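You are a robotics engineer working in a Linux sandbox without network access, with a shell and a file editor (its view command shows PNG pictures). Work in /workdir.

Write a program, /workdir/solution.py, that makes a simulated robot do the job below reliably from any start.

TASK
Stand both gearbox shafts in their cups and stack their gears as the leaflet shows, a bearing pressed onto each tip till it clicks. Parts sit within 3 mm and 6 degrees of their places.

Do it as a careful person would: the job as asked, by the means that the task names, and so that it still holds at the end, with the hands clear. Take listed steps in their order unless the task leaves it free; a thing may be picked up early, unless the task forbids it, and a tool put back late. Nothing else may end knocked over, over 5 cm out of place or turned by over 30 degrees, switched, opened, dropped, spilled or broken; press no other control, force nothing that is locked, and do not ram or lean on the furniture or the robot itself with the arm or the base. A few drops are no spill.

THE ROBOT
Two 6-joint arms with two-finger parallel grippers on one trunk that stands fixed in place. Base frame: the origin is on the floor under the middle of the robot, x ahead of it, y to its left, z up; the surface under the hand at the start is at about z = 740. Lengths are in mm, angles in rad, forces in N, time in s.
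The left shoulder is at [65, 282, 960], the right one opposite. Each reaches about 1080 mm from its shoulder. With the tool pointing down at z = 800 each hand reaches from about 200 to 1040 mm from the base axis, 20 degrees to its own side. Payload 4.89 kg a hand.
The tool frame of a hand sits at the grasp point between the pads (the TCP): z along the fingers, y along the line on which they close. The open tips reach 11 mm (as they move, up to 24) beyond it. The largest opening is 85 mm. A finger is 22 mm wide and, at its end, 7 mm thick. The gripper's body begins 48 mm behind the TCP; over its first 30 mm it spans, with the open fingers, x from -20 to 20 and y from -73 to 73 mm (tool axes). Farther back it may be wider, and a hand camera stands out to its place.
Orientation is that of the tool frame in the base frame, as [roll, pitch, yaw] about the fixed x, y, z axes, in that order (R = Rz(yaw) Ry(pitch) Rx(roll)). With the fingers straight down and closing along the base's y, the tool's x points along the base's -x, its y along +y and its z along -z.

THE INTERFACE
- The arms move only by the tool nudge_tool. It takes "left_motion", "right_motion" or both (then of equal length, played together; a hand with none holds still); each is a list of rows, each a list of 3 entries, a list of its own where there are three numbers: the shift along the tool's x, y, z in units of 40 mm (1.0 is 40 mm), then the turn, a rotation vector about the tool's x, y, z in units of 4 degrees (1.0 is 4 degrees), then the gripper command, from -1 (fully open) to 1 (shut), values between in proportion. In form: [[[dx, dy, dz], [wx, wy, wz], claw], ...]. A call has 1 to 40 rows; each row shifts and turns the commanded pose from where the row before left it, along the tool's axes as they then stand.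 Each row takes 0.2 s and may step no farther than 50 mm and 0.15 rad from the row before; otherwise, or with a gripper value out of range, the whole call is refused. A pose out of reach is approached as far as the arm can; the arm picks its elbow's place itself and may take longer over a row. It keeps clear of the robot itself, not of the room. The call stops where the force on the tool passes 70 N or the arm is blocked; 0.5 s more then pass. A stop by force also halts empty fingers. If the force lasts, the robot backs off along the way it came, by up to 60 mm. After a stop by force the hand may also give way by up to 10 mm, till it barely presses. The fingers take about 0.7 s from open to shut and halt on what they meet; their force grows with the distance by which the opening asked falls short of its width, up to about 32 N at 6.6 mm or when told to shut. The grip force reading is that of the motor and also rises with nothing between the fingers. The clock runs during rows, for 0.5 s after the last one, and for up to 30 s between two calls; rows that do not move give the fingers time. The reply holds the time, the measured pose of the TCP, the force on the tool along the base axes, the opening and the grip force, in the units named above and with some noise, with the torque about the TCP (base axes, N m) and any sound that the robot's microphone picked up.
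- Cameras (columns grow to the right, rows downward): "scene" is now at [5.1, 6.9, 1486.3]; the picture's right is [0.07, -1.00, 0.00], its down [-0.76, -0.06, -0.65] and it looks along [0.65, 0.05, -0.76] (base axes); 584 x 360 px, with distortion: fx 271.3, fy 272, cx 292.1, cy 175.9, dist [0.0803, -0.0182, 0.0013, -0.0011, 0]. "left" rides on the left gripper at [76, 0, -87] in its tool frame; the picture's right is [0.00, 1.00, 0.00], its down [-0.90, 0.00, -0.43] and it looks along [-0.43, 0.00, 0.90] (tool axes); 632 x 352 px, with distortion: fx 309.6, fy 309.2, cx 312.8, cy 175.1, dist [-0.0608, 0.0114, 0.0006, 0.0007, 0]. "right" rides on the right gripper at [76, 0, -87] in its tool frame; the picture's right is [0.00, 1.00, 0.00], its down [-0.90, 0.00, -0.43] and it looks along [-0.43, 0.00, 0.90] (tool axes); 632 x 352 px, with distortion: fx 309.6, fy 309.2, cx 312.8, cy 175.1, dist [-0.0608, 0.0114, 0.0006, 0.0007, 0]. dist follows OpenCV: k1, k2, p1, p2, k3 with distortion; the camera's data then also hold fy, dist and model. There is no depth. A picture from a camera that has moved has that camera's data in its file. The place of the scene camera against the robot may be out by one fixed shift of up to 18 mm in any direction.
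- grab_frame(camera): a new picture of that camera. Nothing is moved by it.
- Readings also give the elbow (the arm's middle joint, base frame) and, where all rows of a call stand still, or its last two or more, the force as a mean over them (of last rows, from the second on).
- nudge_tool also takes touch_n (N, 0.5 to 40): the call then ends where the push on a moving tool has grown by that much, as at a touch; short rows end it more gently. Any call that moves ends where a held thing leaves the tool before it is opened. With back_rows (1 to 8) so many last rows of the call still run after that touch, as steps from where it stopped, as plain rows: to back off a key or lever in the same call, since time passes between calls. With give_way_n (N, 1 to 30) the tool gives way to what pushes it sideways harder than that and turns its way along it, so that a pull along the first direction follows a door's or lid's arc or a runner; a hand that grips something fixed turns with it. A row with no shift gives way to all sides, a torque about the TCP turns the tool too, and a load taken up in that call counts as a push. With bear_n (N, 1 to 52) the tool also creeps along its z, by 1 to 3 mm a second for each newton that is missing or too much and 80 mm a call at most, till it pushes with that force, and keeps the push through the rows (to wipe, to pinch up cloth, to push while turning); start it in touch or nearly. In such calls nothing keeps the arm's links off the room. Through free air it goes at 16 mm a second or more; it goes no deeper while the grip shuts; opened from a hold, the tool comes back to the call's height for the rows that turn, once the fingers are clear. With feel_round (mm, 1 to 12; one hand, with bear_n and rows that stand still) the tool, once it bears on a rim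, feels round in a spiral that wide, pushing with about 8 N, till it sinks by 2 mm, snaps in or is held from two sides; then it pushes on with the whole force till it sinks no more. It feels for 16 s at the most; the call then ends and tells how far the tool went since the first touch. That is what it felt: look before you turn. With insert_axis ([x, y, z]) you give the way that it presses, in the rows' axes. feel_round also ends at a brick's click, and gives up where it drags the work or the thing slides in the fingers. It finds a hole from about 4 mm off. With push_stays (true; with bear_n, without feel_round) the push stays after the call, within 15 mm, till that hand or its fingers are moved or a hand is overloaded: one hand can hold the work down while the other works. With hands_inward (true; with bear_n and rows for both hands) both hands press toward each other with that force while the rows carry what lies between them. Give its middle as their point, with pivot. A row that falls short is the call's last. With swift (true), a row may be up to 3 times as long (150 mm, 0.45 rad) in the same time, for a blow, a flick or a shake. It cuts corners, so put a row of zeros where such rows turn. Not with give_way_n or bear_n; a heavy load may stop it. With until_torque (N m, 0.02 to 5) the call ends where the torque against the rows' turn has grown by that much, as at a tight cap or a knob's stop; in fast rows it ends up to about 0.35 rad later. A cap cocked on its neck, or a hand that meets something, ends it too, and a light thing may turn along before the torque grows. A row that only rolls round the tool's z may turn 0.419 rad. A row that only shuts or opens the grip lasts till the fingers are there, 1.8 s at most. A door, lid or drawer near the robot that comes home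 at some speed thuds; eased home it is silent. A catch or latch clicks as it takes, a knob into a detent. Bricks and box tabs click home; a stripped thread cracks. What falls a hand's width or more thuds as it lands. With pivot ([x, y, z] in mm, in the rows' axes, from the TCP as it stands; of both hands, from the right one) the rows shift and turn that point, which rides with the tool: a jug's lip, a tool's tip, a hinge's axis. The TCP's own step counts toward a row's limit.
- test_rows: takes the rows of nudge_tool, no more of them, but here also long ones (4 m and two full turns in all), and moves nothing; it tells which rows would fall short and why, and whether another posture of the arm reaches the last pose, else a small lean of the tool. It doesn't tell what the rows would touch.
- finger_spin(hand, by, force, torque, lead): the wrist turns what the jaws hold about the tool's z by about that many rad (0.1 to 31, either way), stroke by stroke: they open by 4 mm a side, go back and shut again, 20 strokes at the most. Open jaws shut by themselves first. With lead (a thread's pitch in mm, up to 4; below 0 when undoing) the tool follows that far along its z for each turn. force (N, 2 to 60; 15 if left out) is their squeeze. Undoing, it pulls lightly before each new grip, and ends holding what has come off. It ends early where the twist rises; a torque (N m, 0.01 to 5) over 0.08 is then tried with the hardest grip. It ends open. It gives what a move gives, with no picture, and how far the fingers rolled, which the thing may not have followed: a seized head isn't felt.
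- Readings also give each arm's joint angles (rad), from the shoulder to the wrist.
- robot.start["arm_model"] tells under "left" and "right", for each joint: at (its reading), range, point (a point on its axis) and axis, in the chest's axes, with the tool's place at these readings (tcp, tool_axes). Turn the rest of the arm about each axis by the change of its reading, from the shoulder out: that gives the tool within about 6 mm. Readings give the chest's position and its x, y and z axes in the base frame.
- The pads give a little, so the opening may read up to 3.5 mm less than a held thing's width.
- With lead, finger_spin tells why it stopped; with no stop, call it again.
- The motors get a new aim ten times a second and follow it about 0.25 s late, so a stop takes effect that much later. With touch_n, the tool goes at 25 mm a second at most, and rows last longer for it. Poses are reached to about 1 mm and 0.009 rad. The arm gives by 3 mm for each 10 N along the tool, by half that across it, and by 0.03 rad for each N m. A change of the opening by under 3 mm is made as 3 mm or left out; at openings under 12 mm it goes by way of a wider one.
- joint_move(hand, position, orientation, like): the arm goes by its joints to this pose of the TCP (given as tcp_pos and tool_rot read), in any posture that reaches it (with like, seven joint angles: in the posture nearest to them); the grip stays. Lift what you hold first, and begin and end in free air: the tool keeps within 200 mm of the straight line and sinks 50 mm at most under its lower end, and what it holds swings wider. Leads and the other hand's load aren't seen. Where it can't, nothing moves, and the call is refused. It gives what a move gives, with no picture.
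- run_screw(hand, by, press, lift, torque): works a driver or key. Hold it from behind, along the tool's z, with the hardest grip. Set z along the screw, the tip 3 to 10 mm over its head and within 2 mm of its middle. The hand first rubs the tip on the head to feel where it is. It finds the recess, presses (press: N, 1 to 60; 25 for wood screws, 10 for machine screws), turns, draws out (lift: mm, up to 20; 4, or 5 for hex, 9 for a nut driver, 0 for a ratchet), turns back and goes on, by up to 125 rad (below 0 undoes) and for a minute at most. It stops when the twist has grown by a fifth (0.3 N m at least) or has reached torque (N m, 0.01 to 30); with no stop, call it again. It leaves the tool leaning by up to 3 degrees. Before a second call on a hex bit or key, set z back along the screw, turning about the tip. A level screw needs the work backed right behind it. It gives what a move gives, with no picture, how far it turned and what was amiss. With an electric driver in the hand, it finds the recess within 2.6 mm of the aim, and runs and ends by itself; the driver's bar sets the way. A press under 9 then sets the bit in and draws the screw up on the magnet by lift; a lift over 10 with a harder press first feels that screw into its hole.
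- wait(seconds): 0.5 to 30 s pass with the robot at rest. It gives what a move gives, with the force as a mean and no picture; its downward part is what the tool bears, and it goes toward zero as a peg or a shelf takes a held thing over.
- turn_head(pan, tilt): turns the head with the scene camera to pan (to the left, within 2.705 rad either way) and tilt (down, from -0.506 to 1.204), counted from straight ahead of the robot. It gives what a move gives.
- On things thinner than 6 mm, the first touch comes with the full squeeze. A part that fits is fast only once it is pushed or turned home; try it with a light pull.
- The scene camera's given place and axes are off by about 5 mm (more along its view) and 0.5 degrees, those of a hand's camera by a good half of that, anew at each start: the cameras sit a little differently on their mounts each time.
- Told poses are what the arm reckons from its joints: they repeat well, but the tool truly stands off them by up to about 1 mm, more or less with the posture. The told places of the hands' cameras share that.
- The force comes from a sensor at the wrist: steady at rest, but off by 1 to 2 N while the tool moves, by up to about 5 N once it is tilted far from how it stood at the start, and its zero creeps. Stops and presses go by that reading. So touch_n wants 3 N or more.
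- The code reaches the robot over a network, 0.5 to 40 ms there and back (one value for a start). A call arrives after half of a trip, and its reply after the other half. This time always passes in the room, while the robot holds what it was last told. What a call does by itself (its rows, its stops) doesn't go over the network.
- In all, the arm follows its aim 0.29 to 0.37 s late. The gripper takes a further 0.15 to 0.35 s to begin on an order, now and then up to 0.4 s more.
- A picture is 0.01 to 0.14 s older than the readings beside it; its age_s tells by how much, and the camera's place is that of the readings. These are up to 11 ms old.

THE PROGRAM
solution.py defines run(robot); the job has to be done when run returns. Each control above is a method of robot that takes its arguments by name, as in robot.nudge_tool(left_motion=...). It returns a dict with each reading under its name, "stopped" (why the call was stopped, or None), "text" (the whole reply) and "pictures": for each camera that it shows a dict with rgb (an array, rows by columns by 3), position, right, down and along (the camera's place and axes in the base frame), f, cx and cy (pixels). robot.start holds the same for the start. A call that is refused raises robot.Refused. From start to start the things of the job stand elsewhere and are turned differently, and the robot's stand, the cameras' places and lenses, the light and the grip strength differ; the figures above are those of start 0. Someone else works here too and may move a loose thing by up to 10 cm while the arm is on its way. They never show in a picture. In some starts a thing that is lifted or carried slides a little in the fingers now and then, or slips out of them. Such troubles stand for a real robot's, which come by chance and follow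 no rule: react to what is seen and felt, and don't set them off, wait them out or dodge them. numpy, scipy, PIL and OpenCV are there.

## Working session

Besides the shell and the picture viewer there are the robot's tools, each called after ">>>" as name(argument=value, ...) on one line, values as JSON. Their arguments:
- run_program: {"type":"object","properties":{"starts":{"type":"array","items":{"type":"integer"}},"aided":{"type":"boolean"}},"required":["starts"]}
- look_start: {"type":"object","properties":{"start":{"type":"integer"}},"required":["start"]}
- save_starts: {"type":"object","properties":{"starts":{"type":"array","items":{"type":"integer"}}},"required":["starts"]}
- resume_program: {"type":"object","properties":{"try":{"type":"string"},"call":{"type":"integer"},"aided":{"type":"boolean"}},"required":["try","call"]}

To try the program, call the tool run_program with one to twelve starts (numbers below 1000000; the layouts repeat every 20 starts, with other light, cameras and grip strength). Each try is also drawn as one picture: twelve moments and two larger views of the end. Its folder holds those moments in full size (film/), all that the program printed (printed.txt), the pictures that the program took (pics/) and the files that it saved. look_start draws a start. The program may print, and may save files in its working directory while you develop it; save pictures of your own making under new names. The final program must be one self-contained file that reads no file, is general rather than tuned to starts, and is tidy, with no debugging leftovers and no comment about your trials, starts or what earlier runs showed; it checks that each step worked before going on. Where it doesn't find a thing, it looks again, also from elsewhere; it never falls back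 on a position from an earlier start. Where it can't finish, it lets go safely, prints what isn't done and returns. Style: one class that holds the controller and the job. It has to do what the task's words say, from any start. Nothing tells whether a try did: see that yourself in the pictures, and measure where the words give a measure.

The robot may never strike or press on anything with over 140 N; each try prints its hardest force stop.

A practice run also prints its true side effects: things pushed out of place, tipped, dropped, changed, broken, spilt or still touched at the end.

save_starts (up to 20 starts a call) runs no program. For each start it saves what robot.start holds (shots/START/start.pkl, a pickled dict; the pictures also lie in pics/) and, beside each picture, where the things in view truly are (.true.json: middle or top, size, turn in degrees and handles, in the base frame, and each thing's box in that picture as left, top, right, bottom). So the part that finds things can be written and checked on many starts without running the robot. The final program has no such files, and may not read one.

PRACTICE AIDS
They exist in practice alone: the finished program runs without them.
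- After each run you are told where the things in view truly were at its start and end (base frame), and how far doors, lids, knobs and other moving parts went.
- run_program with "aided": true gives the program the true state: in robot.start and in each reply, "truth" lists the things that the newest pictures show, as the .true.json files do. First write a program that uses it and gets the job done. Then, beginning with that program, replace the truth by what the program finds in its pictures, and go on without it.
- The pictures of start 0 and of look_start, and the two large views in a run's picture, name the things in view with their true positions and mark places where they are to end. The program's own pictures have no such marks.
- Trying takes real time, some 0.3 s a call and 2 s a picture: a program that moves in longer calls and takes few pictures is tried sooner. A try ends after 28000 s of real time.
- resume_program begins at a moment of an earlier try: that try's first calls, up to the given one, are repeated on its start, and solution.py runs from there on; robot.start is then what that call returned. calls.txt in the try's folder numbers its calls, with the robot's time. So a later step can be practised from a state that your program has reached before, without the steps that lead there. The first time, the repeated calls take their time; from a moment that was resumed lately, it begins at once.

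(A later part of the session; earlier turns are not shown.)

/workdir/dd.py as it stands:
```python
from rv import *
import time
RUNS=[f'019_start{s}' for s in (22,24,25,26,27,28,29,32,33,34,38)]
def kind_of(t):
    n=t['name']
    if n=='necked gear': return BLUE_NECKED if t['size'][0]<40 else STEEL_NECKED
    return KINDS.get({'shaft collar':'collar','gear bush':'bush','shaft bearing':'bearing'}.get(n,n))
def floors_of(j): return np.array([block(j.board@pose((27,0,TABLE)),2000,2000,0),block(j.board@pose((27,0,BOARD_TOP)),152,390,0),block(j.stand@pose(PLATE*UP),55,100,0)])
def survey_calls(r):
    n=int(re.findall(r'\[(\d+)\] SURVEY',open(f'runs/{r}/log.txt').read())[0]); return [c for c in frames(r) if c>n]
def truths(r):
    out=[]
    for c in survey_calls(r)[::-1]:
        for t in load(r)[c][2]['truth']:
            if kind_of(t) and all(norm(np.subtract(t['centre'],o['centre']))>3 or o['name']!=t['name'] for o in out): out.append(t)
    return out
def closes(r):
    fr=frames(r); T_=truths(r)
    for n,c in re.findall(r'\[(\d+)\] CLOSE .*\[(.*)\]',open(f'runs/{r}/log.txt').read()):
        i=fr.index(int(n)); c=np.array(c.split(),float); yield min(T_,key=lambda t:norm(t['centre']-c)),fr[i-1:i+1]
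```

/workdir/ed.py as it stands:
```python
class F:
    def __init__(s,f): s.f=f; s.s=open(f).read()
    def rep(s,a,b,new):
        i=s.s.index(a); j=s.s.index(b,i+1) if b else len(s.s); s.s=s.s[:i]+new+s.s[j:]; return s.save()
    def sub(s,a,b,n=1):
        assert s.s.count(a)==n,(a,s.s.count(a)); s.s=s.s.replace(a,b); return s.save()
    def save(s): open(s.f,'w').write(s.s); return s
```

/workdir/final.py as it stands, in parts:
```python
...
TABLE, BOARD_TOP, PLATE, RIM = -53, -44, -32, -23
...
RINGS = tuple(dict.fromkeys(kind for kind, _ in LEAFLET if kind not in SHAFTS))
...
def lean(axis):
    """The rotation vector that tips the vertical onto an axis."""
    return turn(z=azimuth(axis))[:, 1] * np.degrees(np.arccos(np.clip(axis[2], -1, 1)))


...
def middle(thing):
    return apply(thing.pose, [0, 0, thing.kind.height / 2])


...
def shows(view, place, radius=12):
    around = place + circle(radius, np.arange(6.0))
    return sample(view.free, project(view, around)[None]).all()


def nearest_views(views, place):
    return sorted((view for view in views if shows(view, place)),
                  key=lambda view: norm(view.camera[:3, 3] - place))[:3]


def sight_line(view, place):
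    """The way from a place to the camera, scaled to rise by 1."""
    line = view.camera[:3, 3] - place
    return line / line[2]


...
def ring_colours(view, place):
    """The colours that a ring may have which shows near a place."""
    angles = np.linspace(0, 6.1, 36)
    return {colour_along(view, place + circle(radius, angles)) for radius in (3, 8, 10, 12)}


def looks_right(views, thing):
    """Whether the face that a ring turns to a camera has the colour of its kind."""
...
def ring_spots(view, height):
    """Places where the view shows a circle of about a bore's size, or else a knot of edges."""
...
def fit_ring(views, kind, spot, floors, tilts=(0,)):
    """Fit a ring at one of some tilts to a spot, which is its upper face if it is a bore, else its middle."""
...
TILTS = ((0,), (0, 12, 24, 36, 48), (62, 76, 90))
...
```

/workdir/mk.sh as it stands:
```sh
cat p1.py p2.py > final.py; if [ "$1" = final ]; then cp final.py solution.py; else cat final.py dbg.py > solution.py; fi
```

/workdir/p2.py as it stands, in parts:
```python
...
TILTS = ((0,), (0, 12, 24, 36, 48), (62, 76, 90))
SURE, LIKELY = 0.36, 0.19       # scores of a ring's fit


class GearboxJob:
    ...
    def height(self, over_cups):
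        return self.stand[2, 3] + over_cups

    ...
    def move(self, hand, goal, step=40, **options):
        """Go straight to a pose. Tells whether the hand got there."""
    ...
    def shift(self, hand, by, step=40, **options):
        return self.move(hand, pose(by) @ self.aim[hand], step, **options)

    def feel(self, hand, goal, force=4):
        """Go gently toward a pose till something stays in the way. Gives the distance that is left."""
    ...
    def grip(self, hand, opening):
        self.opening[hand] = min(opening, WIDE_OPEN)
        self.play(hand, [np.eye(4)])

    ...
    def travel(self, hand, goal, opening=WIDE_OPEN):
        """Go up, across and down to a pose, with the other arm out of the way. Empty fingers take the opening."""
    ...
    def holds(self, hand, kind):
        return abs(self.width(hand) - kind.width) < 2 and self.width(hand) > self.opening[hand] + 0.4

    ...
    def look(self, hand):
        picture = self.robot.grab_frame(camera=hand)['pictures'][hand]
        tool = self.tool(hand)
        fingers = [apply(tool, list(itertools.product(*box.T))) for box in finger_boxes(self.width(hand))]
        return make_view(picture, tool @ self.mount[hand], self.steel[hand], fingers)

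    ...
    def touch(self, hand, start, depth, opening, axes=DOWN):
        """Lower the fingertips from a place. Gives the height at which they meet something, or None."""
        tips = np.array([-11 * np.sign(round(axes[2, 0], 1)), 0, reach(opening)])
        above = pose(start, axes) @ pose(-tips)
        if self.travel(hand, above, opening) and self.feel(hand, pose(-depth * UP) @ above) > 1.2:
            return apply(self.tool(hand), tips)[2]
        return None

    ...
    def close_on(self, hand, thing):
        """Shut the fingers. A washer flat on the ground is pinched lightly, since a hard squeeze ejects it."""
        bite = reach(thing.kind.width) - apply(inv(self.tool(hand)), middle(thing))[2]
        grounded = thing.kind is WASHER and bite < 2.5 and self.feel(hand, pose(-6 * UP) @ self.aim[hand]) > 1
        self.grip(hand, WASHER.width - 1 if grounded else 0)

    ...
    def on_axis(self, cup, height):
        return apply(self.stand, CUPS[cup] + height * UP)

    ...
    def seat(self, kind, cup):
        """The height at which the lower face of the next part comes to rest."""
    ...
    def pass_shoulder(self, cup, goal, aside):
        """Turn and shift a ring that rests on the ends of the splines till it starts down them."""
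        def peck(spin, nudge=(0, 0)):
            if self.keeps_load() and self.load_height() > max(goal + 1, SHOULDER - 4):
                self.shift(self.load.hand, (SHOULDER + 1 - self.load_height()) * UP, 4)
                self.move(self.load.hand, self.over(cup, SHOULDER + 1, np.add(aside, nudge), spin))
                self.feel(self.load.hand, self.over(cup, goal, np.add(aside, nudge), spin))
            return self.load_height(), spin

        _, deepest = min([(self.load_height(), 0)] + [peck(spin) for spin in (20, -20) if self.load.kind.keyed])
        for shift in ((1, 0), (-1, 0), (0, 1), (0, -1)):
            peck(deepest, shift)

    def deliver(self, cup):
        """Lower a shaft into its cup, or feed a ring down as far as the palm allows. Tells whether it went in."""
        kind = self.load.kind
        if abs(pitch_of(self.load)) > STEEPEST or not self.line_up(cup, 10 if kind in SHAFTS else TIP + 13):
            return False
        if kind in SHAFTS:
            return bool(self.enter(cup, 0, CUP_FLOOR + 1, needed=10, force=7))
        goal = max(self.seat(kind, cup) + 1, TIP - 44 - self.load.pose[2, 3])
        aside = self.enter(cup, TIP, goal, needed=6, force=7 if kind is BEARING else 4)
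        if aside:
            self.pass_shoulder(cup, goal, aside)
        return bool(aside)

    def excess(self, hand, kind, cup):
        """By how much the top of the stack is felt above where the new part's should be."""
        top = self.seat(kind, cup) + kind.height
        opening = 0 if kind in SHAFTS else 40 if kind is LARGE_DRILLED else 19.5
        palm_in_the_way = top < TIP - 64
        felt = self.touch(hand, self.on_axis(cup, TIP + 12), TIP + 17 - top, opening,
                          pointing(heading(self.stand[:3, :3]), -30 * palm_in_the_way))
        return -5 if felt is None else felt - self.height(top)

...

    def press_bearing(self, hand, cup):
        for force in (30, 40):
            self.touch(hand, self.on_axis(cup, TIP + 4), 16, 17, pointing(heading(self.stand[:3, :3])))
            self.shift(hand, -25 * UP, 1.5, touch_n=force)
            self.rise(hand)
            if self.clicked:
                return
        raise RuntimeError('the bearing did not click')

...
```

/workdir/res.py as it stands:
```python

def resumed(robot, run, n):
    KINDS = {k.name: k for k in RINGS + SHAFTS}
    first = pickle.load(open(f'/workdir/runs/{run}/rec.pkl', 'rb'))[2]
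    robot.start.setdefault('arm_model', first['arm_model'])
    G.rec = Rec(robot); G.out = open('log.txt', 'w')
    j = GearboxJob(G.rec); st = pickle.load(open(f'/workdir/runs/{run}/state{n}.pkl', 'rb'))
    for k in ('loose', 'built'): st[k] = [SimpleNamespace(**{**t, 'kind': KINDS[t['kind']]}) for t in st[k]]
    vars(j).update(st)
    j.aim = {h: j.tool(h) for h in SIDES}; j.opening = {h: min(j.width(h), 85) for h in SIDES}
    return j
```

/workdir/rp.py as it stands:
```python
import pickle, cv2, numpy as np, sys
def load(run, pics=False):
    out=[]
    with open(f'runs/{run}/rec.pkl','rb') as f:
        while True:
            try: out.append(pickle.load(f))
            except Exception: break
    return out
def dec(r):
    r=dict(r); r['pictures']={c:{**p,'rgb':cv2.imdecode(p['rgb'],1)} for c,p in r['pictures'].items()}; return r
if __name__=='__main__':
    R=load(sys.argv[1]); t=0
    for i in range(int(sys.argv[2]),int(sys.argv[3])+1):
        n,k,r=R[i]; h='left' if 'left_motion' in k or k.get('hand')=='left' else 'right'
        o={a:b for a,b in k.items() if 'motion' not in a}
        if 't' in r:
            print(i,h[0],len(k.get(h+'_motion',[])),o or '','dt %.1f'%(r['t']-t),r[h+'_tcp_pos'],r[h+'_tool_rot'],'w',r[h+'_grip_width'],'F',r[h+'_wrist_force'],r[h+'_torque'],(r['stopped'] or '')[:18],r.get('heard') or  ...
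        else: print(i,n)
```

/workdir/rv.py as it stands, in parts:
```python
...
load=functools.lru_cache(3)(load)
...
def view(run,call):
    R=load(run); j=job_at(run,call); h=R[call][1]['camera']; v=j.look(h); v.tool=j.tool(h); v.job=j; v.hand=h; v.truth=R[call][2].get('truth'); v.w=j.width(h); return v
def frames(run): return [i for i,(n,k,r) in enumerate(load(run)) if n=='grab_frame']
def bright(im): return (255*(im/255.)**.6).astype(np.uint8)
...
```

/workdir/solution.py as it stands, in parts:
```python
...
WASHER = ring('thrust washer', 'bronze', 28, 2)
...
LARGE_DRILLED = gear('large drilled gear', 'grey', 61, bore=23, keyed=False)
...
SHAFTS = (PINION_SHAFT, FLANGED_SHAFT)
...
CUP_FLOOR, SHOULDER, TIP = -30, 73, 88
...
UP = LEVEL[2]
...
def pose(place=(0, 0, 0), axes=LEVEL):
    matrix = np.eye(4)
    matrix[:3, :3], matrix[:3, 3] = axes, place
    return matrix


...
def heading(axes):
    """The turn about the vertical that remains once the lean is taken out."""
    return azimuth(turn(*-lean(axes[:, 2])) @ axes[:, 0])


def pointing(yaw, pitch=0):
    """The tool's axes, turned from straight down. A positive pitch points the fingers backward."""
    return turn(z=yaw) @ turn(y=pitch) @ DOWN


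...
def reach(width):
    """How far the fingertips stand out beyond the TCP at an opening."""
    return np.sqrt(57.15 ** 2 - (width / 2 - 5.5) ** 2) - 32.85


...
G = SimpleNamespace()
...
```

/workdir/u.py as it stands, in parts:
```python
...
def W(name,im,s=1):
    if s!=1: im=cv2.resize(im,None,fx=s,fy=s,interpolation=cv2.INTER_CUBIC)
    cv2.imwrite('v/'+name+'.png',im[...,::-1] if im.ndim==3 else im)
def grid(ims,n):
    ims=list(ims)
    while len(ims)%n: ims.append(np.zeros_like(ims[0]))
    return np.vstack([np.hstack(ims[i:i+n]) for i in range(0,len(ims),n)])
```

```bash
cd /workdir && cat > e.py <<'E'
from ed import F
f=F('p2.py')
f.sub('''        for shift in ((1, 0), (-1, 0), (0, 1), (0, -1)):
''','''        for shift in ((1, 0), (-1, 0), (0, 1), (0, -1), (0, 0)):
''')
f.sub('''        goal = max(self.seat(kind, cup) + 1, TIP - 44 - self.load.pose[2, 3])
''','''        depth = self.load.pose[2, 3]
        goal = max(self.seat(kind, cup) + max(reach(kind.width) - depth - 0.5, 1), TIP - 44 - depth)
''')
f.sub('as far as the palm allows. Tells','as far as the hand can go. Tells')
f.rep('    def excess(self','    def press_bearing','''    def excess(self, hand, kind, cup, yaw):
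        """By how much the top of the stack is felt above where the new part's should be."""
        top = self.seat(kind, cup) + kind.height
        opening = 0 if kind in SHAFTS else 40 if kind is LARGE_DRILLED else 19.5
        palm_in_the_way = top < TIP - 64
        felt = self.touch(hand, self.on_axis(cup, TIP + 12), TIP + 17 - top, opening,
                          pointing(heading(self.stand[:3, :3]) + yaw, -30 * palm_in_the_way))
        return -5 if felt is None else felt - self.height(top)

    def jog(self, hand, kind, cup, height, yaw, spin):
        """Take a ring that has caught on the shaft, turn it a little, lower it and let it go again."""
        tips = max(height - 12 if kind is WASHER else height + 2, self.seat(kind, cup), TIP - 68)
        place = self.on_axis(cup, tips + reach(kind.width))
        self.travel(hand, pose(place + 25 * UP, pointing(yaw)), kind.width + 9)
        self.feel(hand, pose(place, pointing(yaw)))
        self.grip(hand, 0)
        if self.holds(hand, kind):
            self.feel(hand, pose(4 * UP) @ self.aim[hand], 8)
            self.move(hand, pose(self.aim[hand][:3, 3], pointing(yaw + spin)))
            self.feel(hand, pose(-8 * UP) @ self.aim[hand])
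        self.grip(hand, kind.width + 9)

    def centre_washer(self, hand, cup, yaw):
        """Sweep a top washer off the ends of the splines, from four sides, with the fingertips on the gear below."""
        for axes, side in itertools.product((pointing(yaw - 45), pointing(yaw + 45)), (1, -1)):
            self.touch(hand, self.on_axis(cup, SHOULDER + 7) + 2 * side * axes[:, 1], 15, WASHER.width + 3, axes)
            self.grip(hand, PINCH)
            self.shift(hand, -2.3 * side * axes[:, 1])
            self.grip(hand, WASHER.width + 5)

    def settled(self, hand, kind, cup):
        """Feel whether the part is in its place, and help it down if it has caught on the way."""
        top_washer = kind is WASHER and self.seat(kind, cup) > SHOULDER - 8
        for yaw, spin in ((0, 22), (-60, 22), (60, -15), (-30, 30), (30, -22), (-75, 12), (75, -30), (0, 15)):
            excess = max(self.excess(hand, kind, cup, way) for way in ((-45, 45) if top_washer else (0,)))
            if excess < 1.5 or kind in SHAFTS:
                return abs(excess) < min(kind.height - 0.6, 3)
            if top_washer:
                self.centre_washer(hand, cup, yaw / 2)
            else:
                self.jog(hand, kind, cup, self.seat(kind, cup) + excess, yaw, spin)
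        raise RuntimeError('the %s does not go down to its place' % kind.name)

''')
f.sub('WASHER.width - 1 if grounded','PINCH if grounded')
f.sub('''# scores of a ring's fit
''','''# scores of a ring's fit
PINCH = WASHER.width - 1        # the opening that holds a washer lightly
''')
E
python e.py; cat > e14.py <<'E'
def run(robot):
    j = resumed(robot, '025_start4', 412); h = 'left'; rng = np.random.default_rng(1); j.built.pop()
    def where():
        j.look(h); t = [t for t in G.rec.truth if t['name'] == 'thrust washer' and t['centre'][2] > 860]
        return (t[0]['centre'], t[0]['tilt']) if t else None
    for trial in range(7):
        a = where()
        if a and a[0][2] > 863.5:
            e = [round(j.excess(h, WASHER, 0, y), 1) for y in (-45, 45)]
            j.centre_washer(h, 0, rng.uniform(-35, 35)); print(trial, a, *e, '->', where())
            if where()[0][2] > 863.5: continue
        if trial == 6: break
        for _ in range(4):
            yaw = rng.uniform(-40, 40)
            j.touch(h, j.on_axis(0, 78), 15, 30.5, pointing(yaw)); j.grip(h, 27); j.shift(h, 5.5 * UP, 2)
            an = rng.uniform(0, 6.3); j.shift(h, rng.uniform(2, 3) * np.array([np.cos(an), np.sin(an), 0]), 2); j.grip(h, 37)
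            if where()[0][2] > 863.5: break
E
sh mk.sh; cat res.py e14.py >> solution.py
python rp.py 025_start18 139 147 | cut -c1-180;  python rp.py 025_start9 1080 1086 | cut -c1-180; cat > t21.py <<'E'
from rv import *
W('a',grid([cv2.resize(bright(view(r,c).rgb),None,fx=.5,fy=.5) for r,c in (('025_start1',512),('025_start18',129),('025_start9',1093),('025_start9',1150))],2))
E
python t21.py
```

```text
139 r 7 {'touch_n': 4} dt 256.1 [834.9, -130.0, 790.5] [-3.14, 0.0, 3.114] w 0.0 F [1.2, 0.8, 1.0] [-0.11, 0.13, 0.01] stopped in row 3 ( 
140 r 7  dt 2.4 [834.8, -129.9, 919.7] [-3.14, 0.0, 3.112] w 0.0 F [0.2, 0.5, -1.2] [-0.08, 0.03, -0.02]  
141 r 2  dt 1.1 [796.7, -129.0, 929.3] [-3.14, 0.002, 3.112] w 24.8 F [0.7, 1.0, -0.5] [-0.15, 0.08, -0.02]  
142 r 40 {'touch_n': 4} dt 8.7 [797.1, -128.8, 813.2] [-3.14, 0.0, 3.112] w 24.8 F [-0.2, 0.4, 0.0] [-0.05, -0.03, -0.01]  
143 r 2 {'touch_n': 4} dt 1.2 [797.0, -129.0, 810.1] [-3.14, 0.0, 3.114] w 24.8 F [0.1, 0.1, -0.2] [-0.03, 0.02, -0.01]  
144 r 12 {'touch_n': 4} dt 2.0 [796.8, -129.2, 795.0] [-3.14, 0.0, 3.112] w 24.8 F [-0.5, 0.2, -0.7] [-0.03, -0.08, -0.01] stopped in row 8 ( 
145 r 7 {'touch_n': 4} dt 1.2 [796.8, -128.8, 794.5] [-3.138, 0.0, 3.112] w 24.8 F [-1.7, 0.5, -0.8] [-0.07, -0.04, -0.04] stopped in row 3 ( 
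146 r 1  dt 0.9 [796.9, -128.8, 794.8] [-3.14, 0.0, 3.112] w 24.8 F [-1.1, 0.7, -1.0] [-0.1, -0.05, -0.03]  
147 r 4  dt 1.6 [797.1, -128.8, 824.6] [-3.14, 0.0, 3.112] w 24.8 F [-0.1, 0.2, -0.9] [-0.03, -0.01, -0.02]  
1080 grab_frame
1081 r 12  dt 1742.2 [645.7, -38.8, 919.7] [-3.14, 0.004, -1.827] w 37.6 F [0.3, 0.0, 0.7] [0.02, 0.02, 0.01]  
1082 r 6  dt 1.9 [645.9, -38.5, 803.9] [-3.14, 0.004, -1.829] w 37.6 F [0.2, 0.5, 1.1] [-0.05, 0.0, 0.03]  
1083 r 11 {'touch_n': 4} dt 2.8 [646.8, -38.5, 777.8] [-3.14, 0.005, -1.827] w 37.6 F [0.4, -0.4, 1.4] [0.08, 0.03, 0.01] stopped in row 11  
1084 r 3 {'touch_n': 4} dt 1.2 [647.0, -38.1, 777.4] [-3.136, 0.012, -1.827] w 37.6 F [0.7, 0.1, 1.6] [0.02, 0.07, 0.0] stopped in row 3 ( 
1085 r 1  dt 0.9 [647.0, -38.2, 777.5] [-3.136, 0.012, -1.827] w 37.6 F [0.5, -0.3, 1.5] [0.07, 0.02, 0.0]  
1086 r 4  dt 1.5 [646.4, -38.2, 807.7] [-3.136, 0.01, -1.827] w 37.6 F [0.5, 0.0, 0.3] [0.02, 0.06, -0.02]  
```

View /workdir/v/a.png

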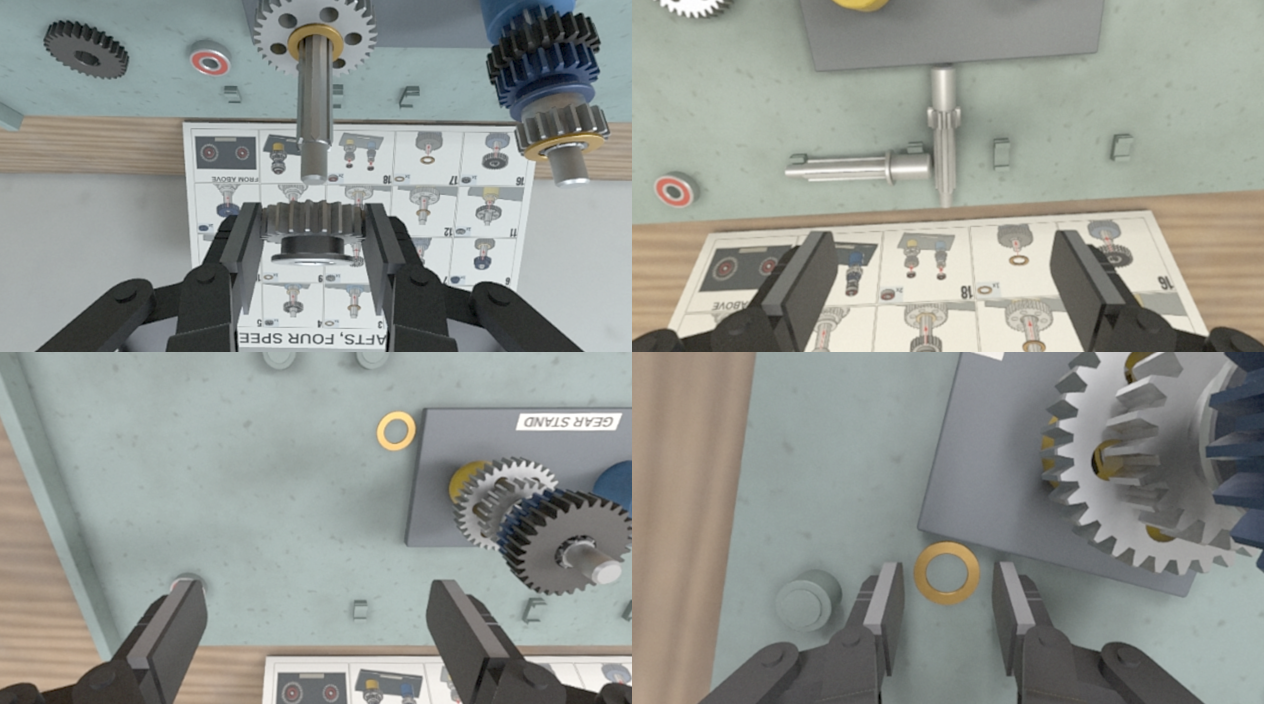

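```bash
cd /workdir && cat > t29.py <<'E'
# discovery of side-standing rings
from dd import *
import sys
for r in ['025_start2','025_start3','025_start4','025_start6','025_start8','024_start0','024_start1','024_start10']:
    log=open(f'runs/{r}/log.txt').read(); fr=frames(r)
    for n in map(int,re.findall(r'\[(\d+)\] survey \(-225',log)[1:]):
        vs=[view(r,c) for c in [f for f in fr if f<=n][-12:]]; j=vs[0].job
        ts=[t for v in vs for t in v.truth if kind_of(t) in RINGS and 60<t['tilt']<120]
        if not ts: continue
        t=ts[0]; k=kind_of(t); c=np.array(t['centre']); blocks=floors_of(j)
        print(r,n,k.name,c,t['tilt'],'shown in',sum(shows(v,c) for v in vs))
        for v in vs:
            for sp in ring_spots(v,j.height(BOARD_TOP+8)):
                d=norm((sp.place+sight_line(v,sp.place)*(c[2]-sp.place[2])-c))
                if d<16 and not sp.bore:
                    near=[v]+[w for w in nearest_views(vs,sp.place) if w is not v][:2]
                    t0=time.process_time(); s=fit_ring(near,k,sp,blocks,TILTS[2])
                    print('   d %.1f str %.2f nv %d'%(d,sp.strength,len(near)),k.colour in ring_colours(v,sp.place),'s %.2f %.2f e %.1f tilt %.0f'%(s.score,s.lenient_score,norm(middle(s)-c),norm(lean(s.pose[:3,2]))),looks_right(near,s),'%.0fs'%(time.process_time()-t0),flush=True)
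E
OMP_NUM_THREADS=1 nohup python t29.py > o0.txt 2>&1 &
sleep 3; echo started
```

```text
started
```

>>> resume_program(try="025_start4", call=372, aided=true)

```text
start 4: the program ran to its end; ended at 1109 s after 389 calls; force stops 0; side effects: none; picture: runs/027_start4/film.png
truly, at the start (base frame, mm): pinion shaft middle [764.0, 62.0, 762.0], turned 160.0 degrees; flanged shaft middle [766.0, -102.0, 763.0], turned 147.0 degrees; thrust washer middle [545.0, 120.0, 764.0], turned -90.0 degrees; drilled gear middle [597.0, 133.0, 755.0], turned 162.0 degrees; thrust washer middle [545.0, 180.0, 764.0], turned -90.0 degrees; necked gear middle [620.0, 220.0, 759.0], turned -90.0 degrees; shaft collar middle [451.0, 133.0, 744.0], turned -58.0 degrees; small gear middle [620.0, 295.0, 755.0], turned -90.0 degrees; thrust washer middle [545.0, 240.0, 764.0], turned -90.0 degrees; gear bush middle [519.0, -163.0, 755.0], turned 162.0 degrees; large drilled gear middle [620.0, -190.0, 755.0], turned -90.0 degrees; thrust washer middle [545.0, -160.0, 764.0], turned -90.0 degrees; necked gear middle [701.0, -172.0, 759.0], turned -98.0 degrees; shaft collar middle [535.0, 16.0, 753.0], turned 45.0 degrees; plain gear middle [624.0, -369.0, 755.0], turned 176.0 degrees; large plain gear middle [783.0, -212.0, 755.0], turned 62.0 degrees
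truly, at the end (base frame, mm): pinion shaft middle [635.0, 35.0, 822.0], turned 176.0 degrees; flanged shaft middle [635.0, -75.0, 822.0], turned 0.0 degrees; drilled gear middle [635.0, 35.0, 814.0], turned 157.0 degrees; necked gear middle [635.0, 35.0, 832.0], turned -124.0 degrees; shaft collar middle [635.0, 35.0, 846.0], turned -64.0 degrees; small gear middle [635.0, 35.0, 856.0], turned -62.0 degrees; thrust washer middle [635.0, 35.0, 863.0], turned -89.0 degrees; gear bush middle [519.0, -163.0, 755.0], turned 162.0 degrees; large drilled gear middle [620.0, -190.0, 755.0], turned -90.0 degrees; thrust washer middle [545.0, -160.0, 764.0], turned -90.0 degrees; necked gear middle [701.0, -172.0, 759.0], turned -98.0 degrees; shaft collar middle [535.0, 16.0, 753.0], turned 45.0 degrees; plain gear middle [624.0, -369.0, 755.0], turned 176.0 degrees; large plain gear middle [783.0, -212.0, 755.0], turned 62.0 degrees; thrust washer middle [545.0, -220.0, 764.0], turned -90.0 degrees; shaft bearing middle [749.0, 163.0, 754.0], turned -21.0 degrees
0 ([635.0, 31.0, 865.0], 8) 2.3 2.1 -> ([635.0, 35.0, 863.0], 0)
1 ([637.0, 37.0, 865.0], 8) 0.6 2.5 -> ([635.0, 35.0, 863.0], 0)
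2 ([638.0, 35.0, 865.0], 8) 2.3 2.4 -> ([635.0, 35.0, 863.0], 0)
4 ([633.0, 33.0, 865.0], 8) 2.5 2.4 -> ([636.0, 35.0, 863.0], 0)
5 ([637.0, 32.0, 865.0], 8) 2.6 0.5 -> ([635.0, 35.0, 863.0], 0)
```

```bash
cd /workdir; cat o0.txt
```

```text
025_start2 427 collar [437. 118. 752.] 90 shown in 3
   d 4.3 str 0.22 nv 3 True s 0.07 0.17 e 2.1 tilt 89 True 1s
025_start3 248 drilled gear [534. 138. 762.] 90 shown in 2
   d 5.9 str 0.18 nv 2 True s 0.01 0.16 e 14.7 tilt 62 True 3s
   d 4.5 str 0.20 nv 2 True s 0.00 0.09 e 14.4 tilt 62 True 2s
025_start4 437 bush [425. -63. 751.] 90 shown in 2
   d 6.2 str 0.19 nv 2 True s 0.13 0.28 e 0.7 tilt 90 True 0s
   d 1.6 str 0.17 nv 2 True s 0.14 0.28 e 0.7 tilt 90 True 0s
025_start4 701 plain gear [431. -89. 764.] 90 shown in 2
   d 3.5 str 0.21 nv 2 False s 0.14 0.37 e 1.1 tilt 89 False 2s
   d 7.7 str 0.15 nv 2 True s 0.14 0.38 e 1.1 tilt 89 False 2s
025_start6 409 small gear [373. -44. 756.] 90 shown in 2
   d 11.7 str 0.17 nv 2 True s 0.02 0.24 e 9.6 tilt 67 True 2s
   d 5.2 str 0.13 nv 2 True s 0.22 0.35 e 0.9 tilt 90 True 2s
025_start8 296 blue necked gear [422. 102. 759.] 90 shown in 2
   d 13.9 str 0.27 nv 2 True s 0.00 0.18 e 13.3 tilt 105 True 7s
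   d 8.1 str 0.19 nv 2 True s 0.37 0.55 e 0.7 tilt 91 False 8s
024_start0 325 blue necked gear [417. -30. 759.] 90 shown in 2
   d 3.5 str 0.20 nv 2 True s 0.23 0.33 e 0.9 tilt 91 False 7s
024_start1 556 steel necked gear [515.  41. 761.] 90 shown in 2
   d 15.5 str 0.26 nv 2 True s 0.01 0.28 e 12.1 tilt 76 True 8s
   d 7.5 str 0.22 nv 2 True s 0.27 0.40 e 0.3 tilt 90 True 8s
024_start10 321 blue necked gear [465. -70. 759.] 90 shown in 2
   d 8.5 str 0.18 nv 2 True s 0.25 0.33 e 1.1 tilt 91 False 7s
   d 4.9 str 0.14 nv 3 True s 0.28 0.33 e 1.5 tilt 92 True 12s
```

```bash
cd /workdir && ls && wc -l p1.py p2.py dbg.py && cat mk.sh
```

```text
an.py
base.py
base2.py
blk.sh
cal1.py
dbg.py
dd.py
drops.py
ds.py
ds2.py
dump.py
e.py
e1.py
e10.py
e11.py
e12.py
e13.py
e14.py
e2.py
e3.py
e4.py
e5.py
e6.py
e7.py
e8.py
e9.py
ed.py
final.py
fits0.pkl
fits1.pkl
inhand.pkl
inhand.py
mk.sh
mounts.pkl
o0.txt
o1.txt
p1.py
p1_024.py
p1_old.py
p2.py
p2_024.py
p2_old.py
pics
res.py
rp.py
runs
rv.py
scramble.py
shafts.pkl
shafts2.pkl
shots
slips.py
solution.py
st.py
start0
t.py
t1.py
t10.py
t11.py
t12.py
t13.py
t14.py
t15.py
t16.py
t17.py
t18.py
t19.py
t2.py
t20.py
t21.py
t22.py
t23.py
t24.py
t25.py
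t26.py
t27.py
t28.py
t29.py
t3.py
t4.py
t5.py
t6.py
t7.py
t8.py
t9.py
tc.py
tcal.py
te.py
tn.py
u.py
v
vis.py
  728 p1.py
  624 p2.py
   72 dbg.py
 1424 total
cat p1.py p2.py > final.py; if [ "$1" = final ]; then cp final.py solution.py; else cat final.py dbg.py > solution.py; fi
```

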